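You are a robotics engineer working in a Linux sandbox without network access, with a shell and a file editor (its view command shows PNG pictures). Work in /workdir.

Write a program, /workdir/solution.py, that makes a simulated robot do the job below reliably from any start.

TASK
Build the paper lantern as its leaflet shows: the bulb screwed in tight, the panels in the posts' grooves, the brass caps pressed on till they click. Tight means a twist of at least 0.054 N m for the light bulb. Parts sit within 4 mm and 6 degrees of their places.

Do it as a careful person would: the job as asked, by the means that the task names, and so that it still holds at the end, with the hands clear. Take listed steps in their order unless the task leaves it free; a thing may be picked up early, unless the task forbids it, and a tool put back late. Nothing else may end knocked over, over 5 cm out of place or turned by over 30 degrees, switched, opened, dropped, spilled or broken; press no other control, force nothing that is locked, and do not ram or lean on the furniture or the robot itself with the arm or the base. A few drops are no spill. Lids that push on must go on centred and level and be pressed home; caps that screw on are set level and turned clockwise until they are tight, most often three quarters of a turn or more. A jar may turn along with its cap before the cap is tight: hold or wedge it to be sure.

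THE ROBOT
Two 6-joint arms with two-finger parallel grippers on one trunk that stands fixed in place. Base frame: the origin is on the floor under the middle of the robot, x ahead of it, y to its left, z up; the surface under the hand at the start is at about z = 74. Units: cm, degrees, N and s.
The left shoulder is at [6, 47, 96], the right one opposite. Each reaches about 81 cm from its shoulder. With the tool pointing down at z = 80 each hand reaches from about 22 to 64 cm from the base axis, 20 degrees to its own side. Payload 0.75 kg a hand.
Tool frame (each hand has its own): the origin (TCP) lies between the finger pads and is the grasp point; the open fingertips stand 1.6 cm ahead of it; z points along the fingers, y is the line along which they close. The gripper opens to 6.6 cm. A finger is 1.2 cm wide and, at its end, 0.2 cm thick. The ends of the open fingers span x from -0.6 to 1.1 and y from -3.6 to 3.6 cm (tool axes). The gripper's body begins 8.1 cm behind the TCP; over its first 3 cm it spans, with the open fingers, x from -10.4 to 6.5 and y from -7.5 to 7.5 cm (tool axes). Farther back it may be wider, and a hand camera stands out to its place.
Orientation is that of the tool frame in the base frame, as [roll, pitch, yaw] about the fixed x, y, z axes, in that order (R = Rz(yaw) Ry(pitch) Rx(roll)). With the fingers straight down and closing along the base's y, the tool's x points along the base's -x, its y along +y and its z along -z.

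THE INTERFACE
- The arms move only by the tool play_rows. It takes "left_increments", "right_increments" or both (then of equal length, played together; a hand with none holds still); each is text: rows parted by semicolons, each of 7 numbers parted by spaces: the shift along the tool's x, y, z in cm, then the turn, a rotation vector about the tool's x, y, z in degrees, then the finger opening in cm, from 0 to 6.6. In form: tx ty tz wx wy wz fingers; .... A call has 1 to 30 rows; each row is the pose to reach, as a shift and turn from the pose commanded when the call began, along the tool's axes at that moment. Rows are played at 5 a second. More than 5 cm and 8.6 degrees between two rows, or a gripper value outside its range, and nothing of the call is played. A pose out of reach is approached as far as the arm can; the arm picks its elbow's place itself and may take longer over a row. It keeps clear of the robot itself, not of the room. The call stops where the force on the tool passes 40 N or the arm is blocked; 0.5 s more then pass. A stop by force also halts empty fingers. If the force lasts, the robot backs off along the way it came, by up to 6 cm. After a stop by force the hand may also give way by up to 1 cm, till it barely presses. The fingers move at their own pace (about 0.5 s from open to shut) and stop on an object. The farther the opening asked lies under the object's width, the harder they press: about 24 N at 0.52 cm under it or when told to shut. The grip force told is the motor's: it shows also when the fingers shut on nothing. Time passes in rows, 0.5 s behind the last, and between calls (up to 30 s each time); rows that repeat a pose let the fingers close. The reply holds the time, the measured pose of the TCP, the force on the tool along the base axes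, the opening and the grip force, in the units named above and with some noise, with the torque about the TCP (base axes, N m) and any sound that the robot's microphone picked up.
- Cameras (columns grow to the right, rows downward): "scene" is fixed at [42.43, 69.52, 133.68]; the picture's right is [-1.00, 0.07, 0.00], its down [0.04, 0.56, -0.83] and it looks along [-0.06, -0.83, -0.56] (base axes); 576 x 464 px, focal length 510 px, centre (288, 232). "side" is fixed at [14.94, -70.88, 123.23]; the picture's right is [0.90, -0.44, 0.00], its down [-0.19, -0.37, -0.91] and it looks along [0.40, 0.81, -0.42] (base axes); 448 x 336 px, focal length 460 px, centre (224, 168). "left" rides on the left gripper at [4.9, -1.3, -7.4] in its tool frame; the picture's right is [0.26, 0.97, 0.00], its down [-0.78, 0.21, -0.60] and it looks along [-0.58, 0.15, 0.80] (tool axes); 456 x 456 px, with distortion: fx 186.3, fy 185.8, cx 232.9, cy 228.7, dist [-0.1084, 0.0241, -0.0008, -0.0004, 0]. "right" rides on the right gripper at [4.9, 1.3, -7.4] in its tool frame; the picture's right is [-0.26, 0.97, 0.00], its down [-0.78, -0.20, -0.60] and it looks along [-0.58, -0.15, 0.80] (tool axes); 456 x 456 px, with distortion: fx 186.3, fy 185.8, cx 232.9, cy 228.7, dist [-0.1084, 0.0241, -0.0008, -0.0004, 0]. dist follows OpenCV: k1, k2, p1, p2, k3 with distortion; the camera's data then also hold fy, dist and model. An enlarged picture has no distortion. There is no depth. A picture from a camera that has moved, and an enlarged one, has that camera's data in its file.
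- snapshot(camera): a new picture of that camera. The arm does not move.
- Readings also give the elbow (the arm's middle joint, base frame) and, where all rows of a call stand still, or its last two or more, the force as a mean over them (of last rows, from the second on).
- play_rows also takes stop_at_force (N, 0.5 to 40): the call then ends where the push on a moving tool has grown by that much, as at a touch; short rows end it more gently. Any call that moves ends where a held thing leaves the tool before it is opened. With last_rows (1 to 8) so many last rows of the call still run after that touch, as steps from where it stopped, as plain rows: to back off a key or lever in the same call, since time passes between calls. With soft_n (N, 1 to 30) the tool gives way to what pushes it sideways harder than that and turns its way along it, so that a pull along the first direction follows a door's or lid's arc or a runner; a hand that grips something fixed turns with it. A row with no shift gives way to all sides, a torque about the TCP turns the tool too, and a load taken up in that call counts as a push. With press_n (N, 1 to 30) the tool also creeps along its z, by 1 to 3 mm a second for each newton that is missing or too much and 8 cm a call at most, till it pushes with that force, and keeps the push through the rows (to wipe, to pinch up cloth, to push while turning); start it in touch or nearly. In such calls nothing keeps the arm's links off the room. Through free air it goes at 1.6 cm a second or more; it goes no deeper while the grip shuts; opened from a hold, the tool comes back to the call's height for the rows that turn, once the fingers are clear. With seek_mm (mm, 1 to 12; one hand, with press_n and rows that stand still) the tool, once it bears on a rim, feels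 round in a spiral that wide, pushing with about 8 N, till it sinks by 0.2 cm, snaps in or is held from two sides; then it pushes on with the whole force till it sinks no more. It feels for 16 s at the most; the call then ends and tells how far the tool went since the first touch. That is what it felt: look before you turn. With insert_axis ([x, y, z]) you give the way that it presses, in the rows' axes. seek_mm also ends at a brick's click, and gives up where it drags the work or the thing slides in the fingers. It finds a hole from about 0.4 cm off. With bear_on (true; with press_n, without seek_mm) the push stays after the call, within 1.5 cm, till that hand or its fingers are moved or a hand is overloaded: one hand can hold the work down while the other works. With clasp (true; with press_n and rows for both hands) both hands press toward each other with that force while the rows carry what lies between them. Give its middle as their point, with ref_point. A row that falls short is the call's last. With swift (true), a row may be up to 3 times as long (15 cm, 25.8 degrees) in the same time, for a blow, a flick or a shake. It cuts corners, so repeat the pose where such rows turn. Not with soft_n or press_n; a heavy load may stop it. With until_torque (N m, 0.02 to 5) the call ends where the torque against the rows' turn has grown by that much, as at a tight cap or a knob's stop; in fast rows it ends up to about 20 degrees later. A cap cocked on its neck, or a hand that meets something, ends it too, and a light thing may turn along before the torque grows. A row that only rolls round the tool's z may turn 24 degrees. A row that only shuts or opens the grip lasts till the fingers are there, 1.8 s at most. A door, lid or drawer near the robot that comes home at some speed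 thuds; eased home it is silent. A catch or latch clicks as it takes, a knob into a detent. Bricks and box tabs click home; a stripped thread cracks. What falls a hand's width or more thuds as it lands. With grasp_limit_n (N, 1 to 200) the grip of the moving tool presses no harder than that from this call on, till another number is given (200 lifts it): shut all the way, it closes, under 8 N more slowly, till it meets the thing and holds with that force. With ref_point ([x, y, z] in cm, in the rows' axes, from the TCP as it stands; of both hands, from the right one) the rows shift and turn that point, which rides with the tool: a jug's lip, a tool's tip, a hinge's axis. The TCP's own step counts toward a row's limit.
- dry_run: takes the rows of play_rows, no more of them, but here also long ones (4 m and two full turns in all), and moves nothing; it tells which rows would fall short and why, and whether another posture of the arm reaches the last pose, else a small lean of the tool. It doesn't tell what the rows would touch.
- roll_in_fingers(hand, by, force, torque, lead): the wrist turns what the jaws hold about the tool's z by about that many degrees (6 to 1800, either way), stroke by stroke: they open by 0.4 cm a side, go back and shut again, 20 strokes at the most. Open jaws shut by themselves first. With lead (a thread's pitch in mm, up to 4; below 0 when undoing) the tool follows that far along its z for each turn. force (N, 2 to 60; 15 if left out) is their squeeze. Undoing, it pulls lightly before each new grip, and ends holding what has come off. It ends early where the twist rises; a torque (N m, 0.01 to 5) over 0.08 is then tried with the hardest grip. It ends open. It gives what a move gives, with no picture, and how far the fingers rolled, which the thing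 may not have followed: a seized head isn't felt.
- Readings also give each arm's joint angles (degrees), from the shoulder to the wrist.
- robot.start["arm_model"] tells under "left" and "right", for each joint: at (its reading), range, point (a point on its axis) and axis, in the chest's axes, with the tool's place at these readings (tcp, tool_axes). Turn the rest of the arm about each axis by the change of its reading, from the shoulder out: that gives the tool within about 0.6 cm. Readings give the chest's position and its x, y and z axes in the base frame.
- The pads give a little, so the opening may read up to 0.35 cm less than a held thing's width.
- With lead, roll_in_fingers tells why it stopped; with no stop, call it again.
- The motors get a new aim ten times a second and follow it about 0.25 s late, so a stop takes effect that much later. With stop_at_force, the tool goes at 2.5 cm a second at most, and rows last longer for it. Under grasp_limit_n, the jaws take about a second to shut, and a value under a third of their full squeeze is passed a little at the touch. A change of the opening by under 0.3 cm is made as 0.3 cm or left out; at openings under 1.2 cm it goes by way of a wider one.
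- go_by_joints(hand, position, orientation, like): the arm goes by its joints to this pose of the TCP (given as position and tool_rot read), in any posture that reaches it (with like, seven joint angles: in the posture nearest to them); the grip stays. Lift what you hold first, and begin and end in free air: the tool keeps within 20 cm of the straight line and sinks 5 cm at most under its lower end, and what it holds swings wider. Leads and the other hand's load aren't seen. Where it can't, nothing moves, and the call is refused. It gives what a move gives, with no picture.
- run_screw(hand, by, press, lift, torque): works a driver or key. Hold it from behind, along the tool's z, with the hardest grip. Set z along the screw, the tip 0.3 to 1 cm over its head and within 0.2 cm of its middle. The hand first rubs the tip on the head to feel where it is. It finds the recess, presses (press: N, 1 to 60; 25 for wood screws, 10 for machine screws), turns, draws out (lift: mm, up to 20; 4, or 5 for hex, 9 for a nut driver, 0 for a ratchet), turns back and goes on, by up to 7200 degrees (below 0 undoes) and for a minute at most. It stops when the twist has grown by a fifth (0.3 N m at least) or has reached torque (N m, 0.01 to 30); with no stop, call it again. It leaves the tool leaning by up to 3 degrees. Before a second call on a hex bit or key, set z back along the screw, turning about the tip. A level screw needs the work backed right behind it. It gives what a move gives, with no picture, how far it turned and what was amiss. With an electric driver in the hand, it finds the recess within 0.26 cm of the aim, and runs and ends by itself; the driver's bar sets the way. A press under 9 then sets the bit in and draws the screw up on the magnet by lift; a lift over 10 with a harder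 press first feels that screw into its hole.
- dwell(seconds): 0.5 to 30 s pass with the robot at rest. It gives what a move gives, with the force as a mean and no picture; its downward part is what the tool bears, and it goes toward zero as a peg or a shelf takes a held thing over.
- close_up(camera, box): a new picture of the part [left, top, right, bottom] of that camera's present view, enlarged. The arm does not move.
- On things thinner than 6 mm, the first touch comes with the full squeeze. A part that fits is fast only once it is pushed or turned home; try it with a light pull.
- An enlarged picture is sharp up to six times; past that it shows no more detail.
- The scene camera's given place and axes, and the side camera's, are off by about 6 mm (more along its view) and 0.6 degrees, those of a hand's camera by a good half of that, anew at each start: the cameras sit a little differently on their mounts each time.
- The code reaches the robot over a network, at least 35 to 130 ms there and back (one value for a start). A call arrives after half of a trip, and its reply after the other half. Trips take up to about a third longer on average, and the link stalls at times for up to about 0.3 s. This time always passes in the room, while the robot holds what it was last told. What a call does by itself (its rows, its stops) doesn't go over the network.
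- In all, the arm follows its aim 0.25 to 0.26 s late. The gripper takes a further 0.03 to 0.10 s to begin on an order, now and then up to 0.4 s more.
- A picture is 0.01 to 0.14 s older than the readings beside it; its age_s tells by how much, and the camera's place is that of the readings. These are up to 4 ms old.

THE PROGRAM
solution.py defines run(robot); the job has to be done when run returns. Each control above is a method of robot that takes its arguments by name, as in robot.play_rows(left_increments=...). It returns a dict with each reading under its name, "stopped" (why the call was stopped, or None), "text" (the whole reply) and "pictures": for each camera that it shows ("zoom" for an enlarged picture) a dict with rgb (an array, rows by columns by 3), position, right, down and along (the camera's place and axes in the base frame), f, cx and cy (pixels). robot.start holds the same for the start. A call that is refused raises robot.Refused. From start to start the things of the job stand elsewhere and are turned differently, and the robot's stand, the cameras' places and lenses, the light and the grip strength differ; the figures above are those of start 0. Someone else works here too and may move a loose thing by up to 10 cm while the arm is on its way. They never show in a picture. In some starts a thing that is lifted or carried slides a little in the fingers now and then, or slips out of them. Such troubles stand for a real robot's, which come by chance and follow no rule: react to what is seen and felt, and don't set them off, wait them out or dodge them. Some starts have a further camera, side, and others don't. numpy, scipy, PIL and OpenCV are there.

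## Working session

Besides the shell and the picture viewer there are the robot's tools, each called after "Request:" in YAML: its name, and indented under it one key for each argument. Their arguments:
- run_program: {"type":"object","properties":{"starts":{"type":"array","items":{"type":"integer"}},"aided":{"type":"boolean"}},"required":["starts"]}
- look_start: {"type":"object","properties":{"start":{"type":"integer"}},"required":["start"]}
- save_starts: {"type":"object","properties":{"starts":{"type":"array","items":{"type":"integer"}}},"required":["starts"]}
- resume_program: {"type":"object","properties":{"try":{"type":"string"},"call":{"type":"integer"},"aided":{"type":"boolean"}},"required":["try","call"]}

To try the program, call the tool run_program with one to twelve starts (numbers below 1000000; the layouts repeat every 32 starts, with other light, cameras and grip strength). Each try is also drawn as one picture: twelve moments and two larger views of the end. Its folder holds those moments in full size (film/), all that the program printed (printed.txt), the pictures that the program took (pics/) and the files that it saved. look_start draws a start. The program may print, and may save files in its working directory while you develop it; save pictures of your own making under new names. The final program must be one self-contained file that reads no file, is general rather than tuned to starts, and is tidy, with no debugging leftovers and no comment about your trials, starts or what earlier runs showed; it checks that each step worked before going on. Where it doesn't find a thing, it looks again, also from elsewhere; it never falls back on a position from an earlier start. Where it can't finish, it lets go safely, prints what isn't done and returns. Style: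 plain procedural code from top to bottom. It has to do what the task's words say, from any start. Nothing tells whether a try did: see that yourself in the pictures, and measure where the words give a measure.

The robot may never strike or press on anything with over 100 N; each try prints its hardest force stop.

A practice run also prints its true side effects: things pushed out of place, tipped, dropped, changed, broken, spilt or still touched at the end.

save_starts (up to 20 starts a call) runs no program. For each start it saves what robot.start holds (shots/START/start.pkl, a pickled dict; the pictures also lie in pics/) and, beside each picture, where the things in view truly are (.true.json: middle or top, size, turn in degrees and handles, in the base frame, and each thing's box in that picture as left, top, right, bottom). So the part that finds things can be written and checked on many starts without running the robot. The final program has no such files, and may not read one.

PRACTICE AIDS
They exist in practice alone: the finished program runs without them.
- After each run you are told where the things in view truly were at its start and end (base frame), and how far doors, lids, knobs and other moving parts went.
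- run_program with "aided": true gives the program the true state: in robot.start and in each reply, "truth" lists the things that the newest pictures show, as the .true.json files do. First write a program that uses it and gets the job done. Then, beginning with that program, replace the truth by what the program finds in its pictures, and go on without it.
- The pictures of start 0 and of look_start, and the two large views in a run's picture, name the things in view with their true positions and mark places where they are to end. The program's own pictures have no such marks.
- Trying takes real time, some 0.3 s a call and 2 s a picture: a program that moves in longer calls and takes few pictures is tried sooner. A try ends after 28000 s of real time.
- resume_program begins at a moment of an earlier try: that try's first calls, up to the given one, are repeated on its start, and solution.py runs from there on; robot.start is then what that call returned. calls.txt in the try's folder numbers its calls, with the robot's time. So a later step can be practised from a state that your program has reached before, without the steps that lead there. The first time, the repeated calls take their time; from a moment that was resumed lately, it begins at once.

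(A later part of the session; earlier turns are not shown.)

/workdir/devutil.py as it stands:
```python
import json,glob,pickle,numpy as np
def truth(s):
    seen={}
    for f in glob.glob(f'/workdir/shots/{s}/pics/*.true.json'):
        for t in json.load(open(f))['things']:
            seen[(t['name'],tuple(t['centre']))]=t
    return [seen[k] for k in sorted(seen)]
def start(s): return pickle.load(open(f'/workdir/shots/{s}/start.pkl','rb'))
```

```bash
cd /workdir; ls runs | tail -15; ls runs/045_start81; cat runs/045_start81/printed.txt | tail; ./lg 045_start81 | grep -v " see " | tail -40 | cut -c1-220
```

```text
044_start59
044_start84
044_start89
045_start10
045_start107
045_start108
045_start109
045_start110
045_start111
045_start81
045_start82
045_start83
045_start87
045_start9
045_start90
calls.txt
cp_0075.pkl
cp_0112.pkl
film
film.png
log.txt
pics
printed.txt
solution.py
views
[59 134s]   -> note_grooves post 4 [1. 0.]
[61 138s]   -> note_grooves post 4 read yaw -89
[63 147s] ===== check_places 
[68 147s] ===== find 
[70 147s]   -> examine scene camera bulb [ 32.19 -42.78] True [ 37.66 -45.39  74.81] yaw 162.2 tilt 76.8
[71 147s]   -> examine scene camera frame [ 48.23 -37.41] True [ 48.5  -38.03  73.99] yaw 82.7 tilt 0.1
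[72 147s]   -> examine scene camera cap 1 [66.47 -9.06] True [66.56 -8.1  74.85] yaw -98.3 tilt 89.5
[73 147s]   -> examine scene camera cap 2 [ 37.33 -25.82] True [ 37.7  -27.17  74.85] yaw 101.1 tilt 90.4
[74 147s]   -> examine scene camera cap 3 [ 63.35 -23.54] True [ 64.11 -24.4   74.85] yaw 135.9 tilt 90.2
[75 147s]   -> examine scene camera cap 4 [42.08  3.64] True [41.67  3.19 74.85] yaw 78.7 tilt 90.3
[75 147s] COMPARE layout 17 base 0.7/0 bulb 0.8/0 frame 0.7/-0 post1 0.5/1 post2 0.5/1 post3 0.6/1 post4 0.5/1 panel1 0.6/-0 panel2 0.8/-1 panel3 0.8/-0 panel4 0.7/-0 cap1 0.8/-0 cap2 0.6/0 cap3 0.8/-0 cap4 0.7/-0
[75 147s] CHECKPOINT surveyed
[75 147s]   -> choose_site [ 45.88 -18.4   74.02] yaw 60.0 tilt 0.0 cpu 134
[75 147s] ===== set_base 
[75 147s] pick_up right cap 1 lean 40 az 36 at [-0.92  0.    1.68] [66.56 -8.1  74.85] yaw -98.3 tilt 89.5
[82 194s]   -> line_up None sd 0.252 mm [671.6 -81.9 794.5] deg [ 106.3   35.5 -105.1]
[82 194s]   -> pick_up width 1.59
[82 194s] put_down right [ 62.84 -44.96  74.87] yaw 120.0 tilt 90.0
[85 202s]   -> line_up None sd 0.245 mm [ 626.5 -453.1  793.5] deg [-89.1  52.9  90.9]
[86 204s]   -> hover mm [ 1.2  1.2 -0.1] deg [ 0.1 -0.2  0.3]
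[87 205s]   -> ease_in mm [-1.  -0.6 -0.2] deg [ 0.2 -0.1 -0.1] F [-0. -0. -1.] read [-7.2 -2.1  5.7]
[87 205s] let_go right cap 1 [ 62.89 -44.94  75.02] yaw 119.8 tilt 89.9 lean 40 az -59
[90 208s] slide_base [ 49.85 -19.77  74.02] yaw 10.1 tilt 0.0 -> [ 45.88 -18.4   74.02] yaw -30.0 tilt 0.0
[97 222s]   -> ease_in mm [-0.7  1.4 -0.4] deg [-0.1  0.1 -0.1] F [0. 0. 0.] read [-0.5  1.  -3.8]
[98 222s]   -> watch_base 0.88 [ 49.78 -19.68  73.99] yaw 10.1 tilt 0.1
[99 228s]   -> ease_in mm [-0.9  0.2  0.2] deg [0.  0.1 0.1] F [0. 0. 0.] read [-3.8 -1.4 -5.8]
[100 228s]   -> watch_base 0.82 [ 49.72 -19.61  74.01] yaw -27.8 tilt 0.0
[101 230s]   -> ease_in mm [13.3 -2.   2. ] deg [ 0.3 -0.4 -1.2] F [0. 0. 0.] read [10.7  2.2 -7.8]
[102 230s]   -> watch_base 0.83 [ 47.1  -19.15  74.03] yaw -24.4 tilt 0.0
[103 233s]   -> ease_in mm [10.  -2.1  0.9] deg [ 0.3 -0.4 -0.9] F [0. 0. 0.] read [11.4  4.9 -9.2]
[104 233s]   -> watch_base 0.65 [ 46.03 -18.46  73.95] yaw -22.5 tilt 0.3
[105 235s]   -> ease_in mm [ 4.8 -2.  -0.2] deg [-0.  -0.2  0.9] F [0. 0. 0.] read [ 6.4  3.5 -9.5]
[106 235s]   -> watch_base 0.80 [ 45.76 -18.4   74.  ] yaw -24.7 tilt 0.1
[107 237s]   -> ease_in mm [ 0.9 -1.2  0.6] deg [-0.1 -0.2  0.1] F [0. 0. 0.] read [-4.3 -4.  -5.2]
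[108 237s]   -> watch_base 0.80 [ 45.75 -18.33  74.05] yaw -29.7 tilt 0.4
[109 238s]   -> ease_in mm [ 0.3  0.7 -0.1] deg [ 0.5 -0.3  0.3] F [-0.  -0.  -6.5] read [4.9 3.5 6.6]
[109 238s] let_go right base [ 45.81 -18.28  74.  ] yaw -29.5 tilt 0.6 lean 1 az 24
[112 241s]   -> slide_base [ 45.75 -18.28  73.99] yaw -29.6 tilt 0.1
[112 241s] CHECKPOINT set_base 0
[112 241s] ===== fit_next bulb
```

```bash
cd /workdir; wc -l src/*.py; cat build.py; cat dev/s_full.py; cat dev/lib.py
```

```text
   180 src/a_geometry.py
   162 src/b_shapes.py
   231 src/c_edges.py
   188 src/d_estimate.py
   253 src/e_motion.py
   225 src/f_looking.py
   431 src/g_finding.py
   197 src/h_grips.py
   298 src/i_handling.py
   379 src/j_steps.py
   274 src/k_site.py
   182 src/l_job.py
  3000 total
"""build.py            -> final solution.py
build.py dev/x.py ..  -> development build with the harness and these scripts appended"""
import sys,glob
text=''.join(open(f).read() for f in sorted(glob.glob('/workdir/src/*.py')))
if len(sys.argv)>1:
    text+='\n'+''.join(open(f).read()+'\n' for f in ['/workdir/dev/tools.py','/workdir/dev/harness.py']+sys.argv[1:])
compile(text,'solution.py','exec');open('/workdir/solution.py','w').write(text);print(len(text.splitlines()),'lines')
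_survey=survey
def survey(cell):
    try: _survey(cell)
    finally:
        if 'base' in cell['poses'] and 'racks' in cell['poses']: compare(cell)
    checkpoint(cell,'surveyed')
import inspect
def caller(n=2): return sys._getframe(n).f_code.co_name
_push=push
def push(c,h,s,*a,**k):
    r=_push(c,h,s,*a,**k)
    if caller()=='bear_on_cap': say('  press tips mm',((apply(pose_of(c,h),TIPS)-apply(s[-1][0],TIPS))*10).round(1),apply(pose_of(c,h),TIPS),'F',s[-1][1],'read',c['arms'][h]['force'],'w',c['arms'][h]['width'],r[h+'_grasp_force'])
    return r
traced('roll_wrist',None,lambda r,c,h,a,**k:('%.0f'%(a/DEG),'tq',r[h+'_ft_torque'][2],'w',r[h+'_width'],'g',r[h+'_grasp_force'],'Fz',r[h+'_force'][2],'z',r[h+'_position'][2]))
traced('turn_bulb',lambda c,h,s:('bulb z %.2f'%c['poses']['bulb'][2,3],'base',brief(pose_of(c,'base'))),lambda r,*a:(r,))
traced('watch_base',None,lambda r,c,h:(r and round(r,2),brief(pose_of(c,'base'))))
traced('find_turned',None,lambda r,c:(r,))
traced('is_at',None,lambda r,c,*a,**k:(a[0],r))
traced('pressing_pose',None,lambda r,c,n:(r[0],'opening',r[2],'x',r[1][:3,0],'y',r[1][:3,1],'z',r[1][:3,2]))
traced('cap_gap',None,lambda r,c,n:(n,'gap mm %.2f'%(10*r),'sd %.3f'%point_doubt(c,'frame',n,[(0,0,0)]),'snaps',c['snaps']))
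traced('keep_site',lambda c,s:('site',brief(s),'base',brief(pose_of(c,'base'))))
traced('regrip',lambda c,h,g,p:(h,brief(p),lean_of(p@inverse(c['poses'][held(c,h)])),'->',lean_of(p@GRIPS[kind_of(held(c,h))]['taken'][g])))
run=guarded(run)
import sys,glob,pickle,time,json,os
sys.path.insert(0,'/workdir')
for _f in sorted(glob.glob('/workdir/src/*.py')): exec(compile(open(_f).read(),_f,'exec'))
exec(open('/workdir/dev/tools.py').read())
from devutil import truth,start
```

```bash
cd /workdir; cat src/l_job.py; cat dev/tools.py dev/harness.py
```

```text
# ---------------------------------------------------------------- the job

SETTERS = {"bulb": set_bulb, "post": set_post, "panel": set_panel, "frame": set_top_frame, "cap": set_cap}
FASTENERS = {"bulb": screw_bulb, "cap": press_caps}


def park(cell):
    for hand in HANDS:
        travel(cell, hand, PARKED[hand], opening=None if cell["arms"][hand]["holds"] else 6.6)


def find(cell, names):
    missing = find_parts(cell, [name for name in names if name not in cell["poses"]])
    insist(not missing, " and ".join(missing) + " not found")


def survey(cell):
    """Finds the kit, and learns from the base where the hands and the cameras really are."""
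    persist(cell, find, ["base"])
    for camera in fixed_cameras(cell):
        look(cell, camera, ["base"], round_about(corners_of(cell, "base"), 3))
    persist(cell, find, ["racks"])
    fill_racks(cell)
    for hand in HANDS:
        persist(cell, calibrate, hand)
        travel(cell, hand, PARKED[hand])
    persist(cell, locate_racks)
    persist(cell, read_grooves)
    park(cell)
    persist(cell, check_places, ["base"])
    check_cameras(cell)
    persist(cell, find, KIT)


def easiest_order(cell, kind, names, seats):
    """The ease of fitting all these parts, and the part and the seat to begin with.

    Posts and panels that are fitted stand in the way of the next ones, so their order is thought through.
    Where it makes no odds, the posts that are far from the arms come first.
    """
    goals = [seat(cell, GOALS[kind][k]) for k in seats]
    moves = [[best_move(cell, name, places, drop_costs(places), RISE[kind]) for places in goals] for name in names]
    eases = np.array([[max(move[0], -HOPELESS) for move in row] for row in moves])
    if eases.min() < (0 if kind in RESTS else -LAST_RESORT) and len(seats) > 1:
        eases = np.maximum(eases, relay_guess(cell, names, goals).max(2))
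    hopes = {}
    for order in itertools.permutations(range(len(seats))):
        for pair in enumerate(order):
            hopes[pair] = max(hopes.get(pair, -np.inf), eases[range(len(names)), order].sum())
    best = (-np.inf,)
    for n, k in sorted(hopes, key=lambda pair: -10 * hopes[pair] - eases[pair] / 3 - (kind == "post") * np.linalg.norm(
            goals[pair[1]][0, :2, 3] - SHOULDER[moves[pair[0]][pair[1]][1]][:2, 3])):
        if kind in RESTS or len(seats) == 1:
            return hopes[n, k], names[n], seats[k]
        if hopes[n, k] > best[0] + 2:
            later = copy_of(cell)
            later["poses"][names[n]], later["parents"][names[n]] = GOALS[kind][seats[k]][0], "base"
            rest = easiest_order(later, kind, names[:n] + names[n + 1:], seats[:k] + seats[k + 1:])[0]
            best = max(best, (eases[n, k] + rest, names[n], seats[k]))
    return best


def open_seats(cell, kind):
    return [k for k in range(len(GOALS[kind])) if (kind, k) not in cell["fitted"]]


def next_pair(cell, kind):
    """Which part to fit next, and at which seat. A part that has left its place keeps its seat."""
    names = [name for name in KIT if kind_of(name) == kind and name not in cell["fitted"].values()]
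    for name in names:
        if cell["parents"][name] not in (None, "racks"):
            return name, cell["bound for"]
    _, name, cell["bound for"] = easiest_order(cell, kind, names, open_seats(cell, kind))
    return name, cell["bound for"]


def is_seated(cell, name, k):
    """Looks whether a part that has been let go of is at its seat. If it seems not to be, a hand looks again."""
    kind, parent, left_at = kind_of(name), cell["parents"][name], cell["poses"][name]
    for helper, tolerance in ((None, 0.1), (nearest_free_hand(cell, name), 0.04)):
        if helper:
            set_frame(cell, name, left_at, doubt(0.25, 2), parent)
        seen = sharpen(cell, name, parent, shape_of(name)["boxes"][0], tolerance, [parent, name], helper)[name]
        place = on_frame(cell, GOALS[kind][k][0]) if kind == "cap" else seat(cell, GOALS[kind][k][0])
        offset = inverse(place) @ pose_of(cell, name)
        aside, above = np.hypot(*offset[:2, 3]), abs(offset[2, 3])
        if seen and aside < (0.6 if kind in LYING else 0.4) and above < (0.6 if helper or kind in LYING else 0.3) and (
                offset[2, 2] > np.cos(10 * DEG)):
            return True
    if not seen:
        lose(cell, name)
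    return False


def fit_next(cell, kind):
    locate_lost(cell)
    if kind == "frame" and not holder_of(cell, kind):
        make_way(cell)
    name, k = next_pair(cell, kind)
    SETTERS[kind](cell, name, k)
    insist(is_seated(cell, name, k), f"{name} is not at its seat")
    cell["fitted"][kind, k] = name


def back_off(cell):
    """Opens empty hands and takes the hands out of close quarters."""
    for hand in HANDS:
        arm, tool = cell["arms"][hand], pose_of(cell, hand)
        if gaps(arm_at(cell, hand, joints(cell, hand)[None]), room(cell))[0] < 1:
            if not arm["holds"]:
                set_fingers(cell, hand, min(6.6, max(arm["opening"], arm["width"] + 1.2)))
            go_straight(cell, hand, shift(0, 0, 2) @ tool if arm["holds"] else tool @ shift(0, 0, -3))


def put_back(cell, kinds):
    """Puts a part of these kinds that a hand holds back where it came from."""
    for hand in HANDS:
        name = cell["arms"][hand]["holds"]
        if name and kind_of(name) in kinds:
            pose, parent = cell["rested"][name]
            put_down(cell, hand, pose_of(cell, parent) @ pose)


def persist(cell, step, *arguments):
    """Does a step, and begins it again where it meets trouble. Gives what the step gives."""
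    for attempt in range(7):
        try:
            set_scenery(cell)
            right_panels(cell)
            if attempt:
                back_off(cell)
            if attempt in (2, 4):
                put_back(cell, RESTS)
            if attempt in (3, 5):
                check_places(cell, on_table(cell))
            return step(cell, *arguments)
        except (RuntimeError, cell["robot"].Refused) as trouble:
            print(f"Trouble: {trouble}.")
    raise RuntimeError("a step has failed again and again")


def fit_all(cell, kind):
    """Fits the parts of a kind, and makes the bulb and the caps fast. One that comes off is fitted again."""
    cell["snaps"] = 0
    for _ in range(len(GOALS[kind]) + 3):
        persist(cell, fit_next, kind)
        if kind in FASTENERS:
            persist(cell, FASTENERS[kind])
        if kind == "cap" and not open_seats(cell, kind):
            park(cell)
            if cell["snaps"] < len(GOALS[kind]):
                persist(cell, press_caps)
        if not open_seats(cell, kind):
            return
    raise RuntimeError(f"a {kind} keeps coming off")


def build(cell, done):
    for hand in HANDS:
        restate_aim(cell, hand)
    set_scenery(cell)
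    park(cell)
    survey(cell)
    site = take_site(cell)
    for kind in GOALS:
        fit_all(cell, kind)
        done.append(kind)
        if kind == "bulb":
            persist(cell, keep_site, site)


def run(robot):
    cell, done = start_cell(robot), []
    for stage, arguments in ((build, [done]), (put_back, [SHAPES]), (back_off, []), (park, [])):
        try:
            stage(cell, *arguments)
        except (RuntimeError, robot.Refused) as trouble:
            print(f"Stopped: {trouble}.")
    left = [kind for kind in GOALS if kind not in done]
    print("Not done: " + ", ".join(left) + "." if left else "The lantern is built.")
import pickle,time,json,glob,os
from PIL import Image
np.set_printoptions(precision=2,suppress=True,linewidth=200)
KIND={'lantern base':'base','lantern top frame':'frame','lantern post':'post','paper panel':'panel','brass post cap':'cap','light bulb':'bulb'}
def truepose(t):
    n=t['name'];x,y,z=t['centre'];a=t['yaw']*DEG
    if 'bulb' in n: return shift(x,y,z)@turn_z(a+np.pi)@turn_y(t['tilt']*DEG)@shift(0,0,-t['size'][2]/2)
    if 'cap' in n: return shift(x,y,z)@turn_z(a)@turn_y(t['tilt']*DEG)@shift(0,0,-t['size'][2]/2)
    return flat_pose(x,y,a,z-t['size'][2]/2)
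def true_parts(tru):
    out={};cnt={}
    for t in sorted(tru,key=lambda t:(t['name'],t['centre'])):
        k=KIND.get(t['name'])
        if k:
            cnt[k]=cnt.get(k,0)+1;out[k if k in('base','frame','bulb') else '%s %d'%(k,cnt[k])]=truepose(t)
    return out
def put_truth(cell,tru):
    P=true_parts(tru)
    for n,T in P.items():
        k=kind_of(n);set_frame(cell,n,T,{'panel':doubt((.05,.3,.03),(2,.2,.5)),'cap':doubt(.06,1),'bulb':doubt(.2,2),'post':doubt((.05,.05,.03),(.3,.3,1))}.get(k,doubt((.05,.05,.01),(.05,.05,.5))))
    p=P['post 1'][:3,3];set_frame(cell,'racks',flat_pose(p[0],p[1]+7.8,0),doubt(.05,.1))
    if 'set_scenery' in globals(): set_scenery(cell)
def loadpic(f):
    p=json.load(open(f[:-4]+'.json'));p['rgb']=np.array(Image.open(f).convert('RGB'));return p
def draw(view,items,scale=1):
    im=cv2.resize(view['rgb'],None,fx=scale,fy=scale,interpolation=cv2.INTER_CUBIC)
    for pose,fit in items:
        px=(to_pixels(view,apply(pose,fit['samples'][0]))+0.5)*scale-0.5
        for p,a in zip(px,fit['agree']): cv2.circle(im,tuple(np.round(p*8).astype(int)),6,(0,255,0) if a>0.4 else (255,0,0),-1,cv2.LINE_AA,3)
    return im
def drawboxes(im,view,cam,bodies,col=(0,255,255),scale=1):
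    for pose,boxes in bodies:
        for lo,hi in boxes:
            for l in prism(np.array([hi[:2],(lo[0],hi[1]),lo[:2],(hi[0],lo[1])]),lo[2],hi[2]):
                P=apply(inverse(cam)@pose,np.linspace(l[0],l[1],6))
                if (P[:,2]>1).all(): cv2.polylines(im,[np.round(((to_pixels(view,P)+.5)*scale-.5)*8).astype(np.int32)],False,col,1,cv2.LINE_AA,3)
    return im
def grid(ims,cols,out='/tmp/m.png',size=None):
    if size: ims=[cv2.resize(i,None,fx=size/max(i.shape[:2]),fy=size/max(i.shape[:2]),interpolation=cv2.INTER_AREA) for i in ims]
    h=max(i.shape[0] for i in ims);w=max(i.shape[1] for i in ims);W=np.zeros((h*((len(ims)+cols-1)//cols),w*cols,3),np.uint8)
    for k,i in enumerate(ims): W[k//cols*h:k//cols*h+i.shape[0],k%cols*w:k%cols*w+i.shape[1]]=i
    Image.fromarray(W).save(out)
class Fake:
    Refused=ValueError
    def __init__(s,st): s.start=st
def loadview(run,n):
    c,v=pickle.load(open(glob.glob(f'/workdir/runs/{run}*/views/%04d.pkl'%n)[0],'rb'));P=np.zeros((216,216));k=len(c['doubt']);P[:k,:k]=c['doubt'];c['doubt']=P;return c,v
def rect(v,pose,o,ex,ey,W,H,s=40):
    u,w=np.meshgrid(np.arange(W*s)/s,np.arange(H*s)/s);P=np.array(o)+u[...,None]*np.array(ex)+w[...,None]*np.array(ey)
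    px=to_pixels(v,apply(pose,P.reshape(-1,3))).reshape(P.shape[:2]+(2,)).astype(np.float32)
    im=cv2.remap(v['rgb'],px[...,0],px[...,1],cv2.INTER_CUBIC)
    for k in range(W): cv2.line(im,(k*s,0),(k*s,8),(0,255,255))
    for k in range(H): cv2.line(im,(0,k*s),(8,k*s),(0,255,255))
    return im
def cp(run,n):
    c=pickle.load(open('/workdir/runs/%s/cp_%04d.pkl'%(run,int(n)),'rb'))[2];c.setdefault('regripped',[]);return c
def brief(p): return '[%.2f %.2f %.2f] yaw %.1f tilt %.1f'%(*p[:3,3],heading(p[:3,0])/DEG,np.arccos(min(p[2,2],1))/DEG)
import re,traceback
DEV={'n':0,'t':0,'log':None,'views':0,'t0':time.time(),'last':None,'cell':None}
def say(*a):
    if DEV['log'] is None: DEV['log']=open('log.txt','w');os.makedirs('views',exist_ok=True)
    print('[%d %.0fs]'%(DEV['n'],DEV['t']),*[('%.2f'%x if isinstance(x,float) else x) for x in a],file=DEV['log'],flush=True)
class Proxy:
    def __init__(s,robot): s.r=robot;s.start=robot.start;s.Refused=robot.Refused
    def __getattr__(s,k):
        def call(**kw):
            try: r=getattr(s.r,k)(**kw)
            except s.Refused as e: say('REFUSED',k,str(e)[:300]);raise
            DEV['n']+=1;DEV['t']=r.get('time_s',DEV['t']);DEV['last']=r
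            if k not in('close_up','snapshot'): DEV.setdefault('calls',[]).append((DEV['n'],k,kw,{a:b for a,b in r.items() if a not in('pictures','text','truth')}))
            extra=[l for l in r['text'].splitlines() if not re.match(r'(stops so far|time_s|left_|right_|chest|left joints|right joints|left joints allow)',l) and l.strip() and 'joints allow' not in l]
            if (k not in('close_up','snapshot') and (r['stopped'] or extra)) or 'heard' in r['text']: say('   reply',k,(' | '.join(extra) or r['stopped'])[:300])
            return r
        return call
def bare(cell): return dict(copy_of(cell),robot=None,lenses={k:{a:b for a,b in v.items() if a in('camera','dist','focal','centre','size')} for k,v in cell['lenses'].items()})
def checkpoint(cell,label):
    pickle.dump((DEV['n'],label,bare(cell)),open('cp_%04d.pkl'%DEV['n'],'wb'));say('CHECKPOINT',label)
def restore(robot,path):
    n,label,cell=pickle.load(open(path,'rb'));DEV['n']=n;cell['robot']=robot;cell.setdefault('rested',{});note(cell,robot.start)
    for h in HANDS:
        a=cell['arms'][h];a.setdefault('lift',0)
        if 'goal' not in a: a['goal']=joints(cell,h);a['trim']=np.zeros(6)
    return cell
_take_view=take_view
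def take_view(cell,camera,points):
    v=_take_view(cell,camera,points);v['id']=DEV['n'];v['fits']=[]
    if DEV['log'] is None: say('')
    c=bare(cell);c['doubt']=c['doubt'].astype(np.float32) if 0 else c['doubt'][:6*len(c['slots']),:6*len(c['slots'])]
    pickle.dump((c,v),open('views/%04d.pkl'%v['id'],'wb'));Image.fromarray(v['rgb']).save('views/%04d.jpg'%v['id'],quality=88);return v
_match_shape=match_shape
def match_shape(view,shape,pose,spread,screens=()):
    f=_match_shape(view,shape,pose,spread,screens);DEV.setdefault('fits',[]).append((pose,f));return f
_measure=measure
def measure(cell,view,name,leeway=None,*a,**k):
    if sys._getframe(1).f_code.co_name=='check_ends':
        DEV['fits']=[];q=_measure(cell,view,name,leeway,*a,**k)
        if a and q and q>.6: say('   ends',name,'turned q%.2f'%q)
        return q
    DEV['fits']=[];q=_measure(cell,view,name,leeway,**k);F=DEV['fits'];wide=bool(q and len(F)>1 and F[1][1] and F[1][1]['quality']==q);pose,f=F[int(wide)]
    if 'id' in view:
        if f:
            say('   see',view['id'],view['camera'].split()[0],name,'q%.2f n%d s%.0f'%(f['quality'],f['count'],f['surprise']),('WIDER' if wide else '') if q else 'REJECTED',f['twist'][:3],(f['twist'][3:]/DEG).round(1))
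            view['fits'].append((pose@from_twist(f['twist']),f));Image.fromarray(draw(view,view['fits'])).save('views/%04d.jpg'%view['id'],quality=88)
        else: say('   see',view['id'],view['camera'].split()[0],name,'hidden')
    return q
def Q(q): return {k:v and round(float(v),2) for k,v in q.items()}
def brief(T): return '%s yaw %.1f tilt %.1f'%(T[:3,3],heading(T[:3,0] if abs(T[2,2])>.7 else T[:3,2])/DEG,np.arccos(np.clip(T[2,2],-1,1))/DEG)
def guarded(f):
    def run(robot):
        try: f(Proxy(robot))
        except Exception: say(traceback.format_exc());print(traceback.format_exc()[-700:])
        pickle.dump(DEV.get('calls'),open('calls.pkl','wb'))
        say('END real %.0fs cpu %.0fs'%(time.time()-DEV['t0'],time.process_time()))
    return run
import sys;sys.path.insert(0,'/workdir')
from devutil import truth as saved_truth,start as saved_start
def which_start(robot):
    for s in range(32):
        if os.path.exists(f'/workdir/shots/{s}') and np.allclose(saved_start(s)['pictures']['scene']['position'],robot.start['pictures']['scene']['position'],atol=.02): return s

def lean_of(T): return 'lean %d az %d'%(round(np.arccos(min(1,-T[2,2]))/DEG*(1 if T[2,0]<=0 else -1)),round(heading(T[:3,2])/DEG))
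def rel(cell,name,place):
    t=to_twist(inverse(place)@pose_of(cell,name));return 'mm %s deg %s'%((t[:3]*10).round(1),(t[3:]/DEG).round(1))
def photo(cell,camera,points,r=1): return take_view(cell,camera+' camera',round_about(points,r))

def traced(name,show=None,after=None):
    f=globals()[name]
    def g(cell,*a,**k):
        if show: say(name,*show(cell,*a,**k))
        r=f(cell,*a,**k)
        if after: say('  ->',name,*after(r,cell,*a,**k))
        return r
    g.__name__=name;globals()[name]=g
def held(cell,h): return cell['arms'][h]['holds']
traced('pick_up',lambda c,h,n,g,*a:(h,n,lean_of(pose_of(c,n)@GRIPS[kind_of(n)]['taken'][g]),'at',GRIPS[kind_of(n)]['held'][g][:3,3],brief(pose_of(c,n))),lambda r,c,h,*a:('width',c['arms'][h]['width']))
traced('put_down',lambda c,h,p:(h,brief(p)))
traced('let_go',lambda c,h,*a:(h,held(c,h),brief(pose_of(c,held(c,h))),lean_of(pose_of(c,h))))
traced('hover',None,lambda r,c,h,p,*a,**k:(rel(c,held(c,h),p),))
traced('ease_in',None,lambda r,c,h,*s,**k:(rel(c,held(c,h),s[-1][0]),'F',s[-1][1],'read',c['arms'][h]['force']))
traced('line_up',None,lambda r,c,h,onto,pts,*a,**k:(onto,'sd %.3f'%point_doubt(c,onto,held(c,h),pts),rel(c,held(c,h),pose_of(c,onto))))
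traced('in_grooves',None,lambda r,c,h,side:(r,[apply(inverse(pose_of(c,c['fitted']['post',k%4])),apply(pose_of(c,held(c,h)),PANEL_FEET))[:,:2].round(2).tolist() for k in (side,side+1)]))
traced('examine',None,lambda r,c,cam,n,g,spot:(cam,n,spot[:2],r,brief(pose_of(c,n)) if r else ''))
traced('choose_site',None,lambda r,c:(brief(r),'cpu %.0f'%time.process_time()))
traced('is_seated',None,lambda r,c,n,k:(n,k,r,rel(c,n,seat(c,GOALS[kind_of(n)][k][0])) if n in c['poses'] else ''))
traced('calibrate',None,lambda r,c,h,*a:(h,c['angles'][h+' offsets']/DEG,'sd',np.sqrt(np.diag(c['doubt'])[slot(c,h+' offsets')])/DEG))
traced('note_grooves',None,lambda r,c,v,n:(n,c['unread'].get(n,'read yaw %.0f'%(heading(pose_of(c,n)[:3,0])/DEG))))
traced('slide_base',lambda c,p:(brief(p[0]),'->',brief(p[-1])),lambda r,c,p:(brief(pose_of(c,'base')),))
traced('locate_racks',None,lambda r,c:(brief(pose_of(c,'racks')),))
traced('lose',lambda c,n:(n,))
traced('travel',None,None)
_persist=persist
def persist(cell,step,*a):
    say('=====',step.__name__,*[x if isinstance(x,str) else '' for x in a]);r=_persist(cell,step,*a)
    if step.__name__ in('fit_next','set_base','screw_bulb','press_caps'): checkpoint(cell,step.__name__+' '+str(len(cell['fitted'])))
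    return r
_print=print
def print(*a,**k):
    if 'file' not in k: say('!!',*a)
    _print(*a,**k)
def layout_of(cell):
    b=pose_of(cell,'base')[:2,3];r=pose_of(cell,'racks')[:2,3]
    d={s:true_parts(saved_truth(s)) for s in range(32) if os.path.exists(f'/workdir/shots/{s}')}
    s=min(d,key=lambda s:np.linalg.norm(d[s]['base'][:2,3]-b)+np.linalg.norm(d[s]['post 1'][:2,3]+(0,7.8)-r)+abs(wrap(heading(d[s]['base'][:3,0])-heading(pose_of(cell,'base')[:3,0]),np.pi/2))*10)
    return s,d[s]
def compare(cell):
    s,P=layout_of(cell);out=['layout %d'%s]
    for n in KIT:
        if n not in cell['poses']: out.append(n+' MISSING');continue
        T=pose_of(cell,n);k=kind_of(n);m=lambda T:corners_of_shape(SHAPES[k],T).mean(0)
        U=min((P[o] for o in P if kind_of(o)==k),key=lambda U:np.linalg.norm(m(U)-m(T)));ax=2 if k in LYING else 0
        e=np.linalg.norm((m(U)-m(T))[:2]);a=wrap(heading(T[:3,ax])-heading(U[:3,ax]),{'base':np.pi/2,'frame':np.pi,'panel':np.pi}.get(k,2*np.pi))/DEG
        out.append('%s %.1f/%.0f%s'%(n.replace(' ',''),e,a,'<<<' if e>1.2 or abs(a)>8 else ''))
    say('COMPARE',*out)
```

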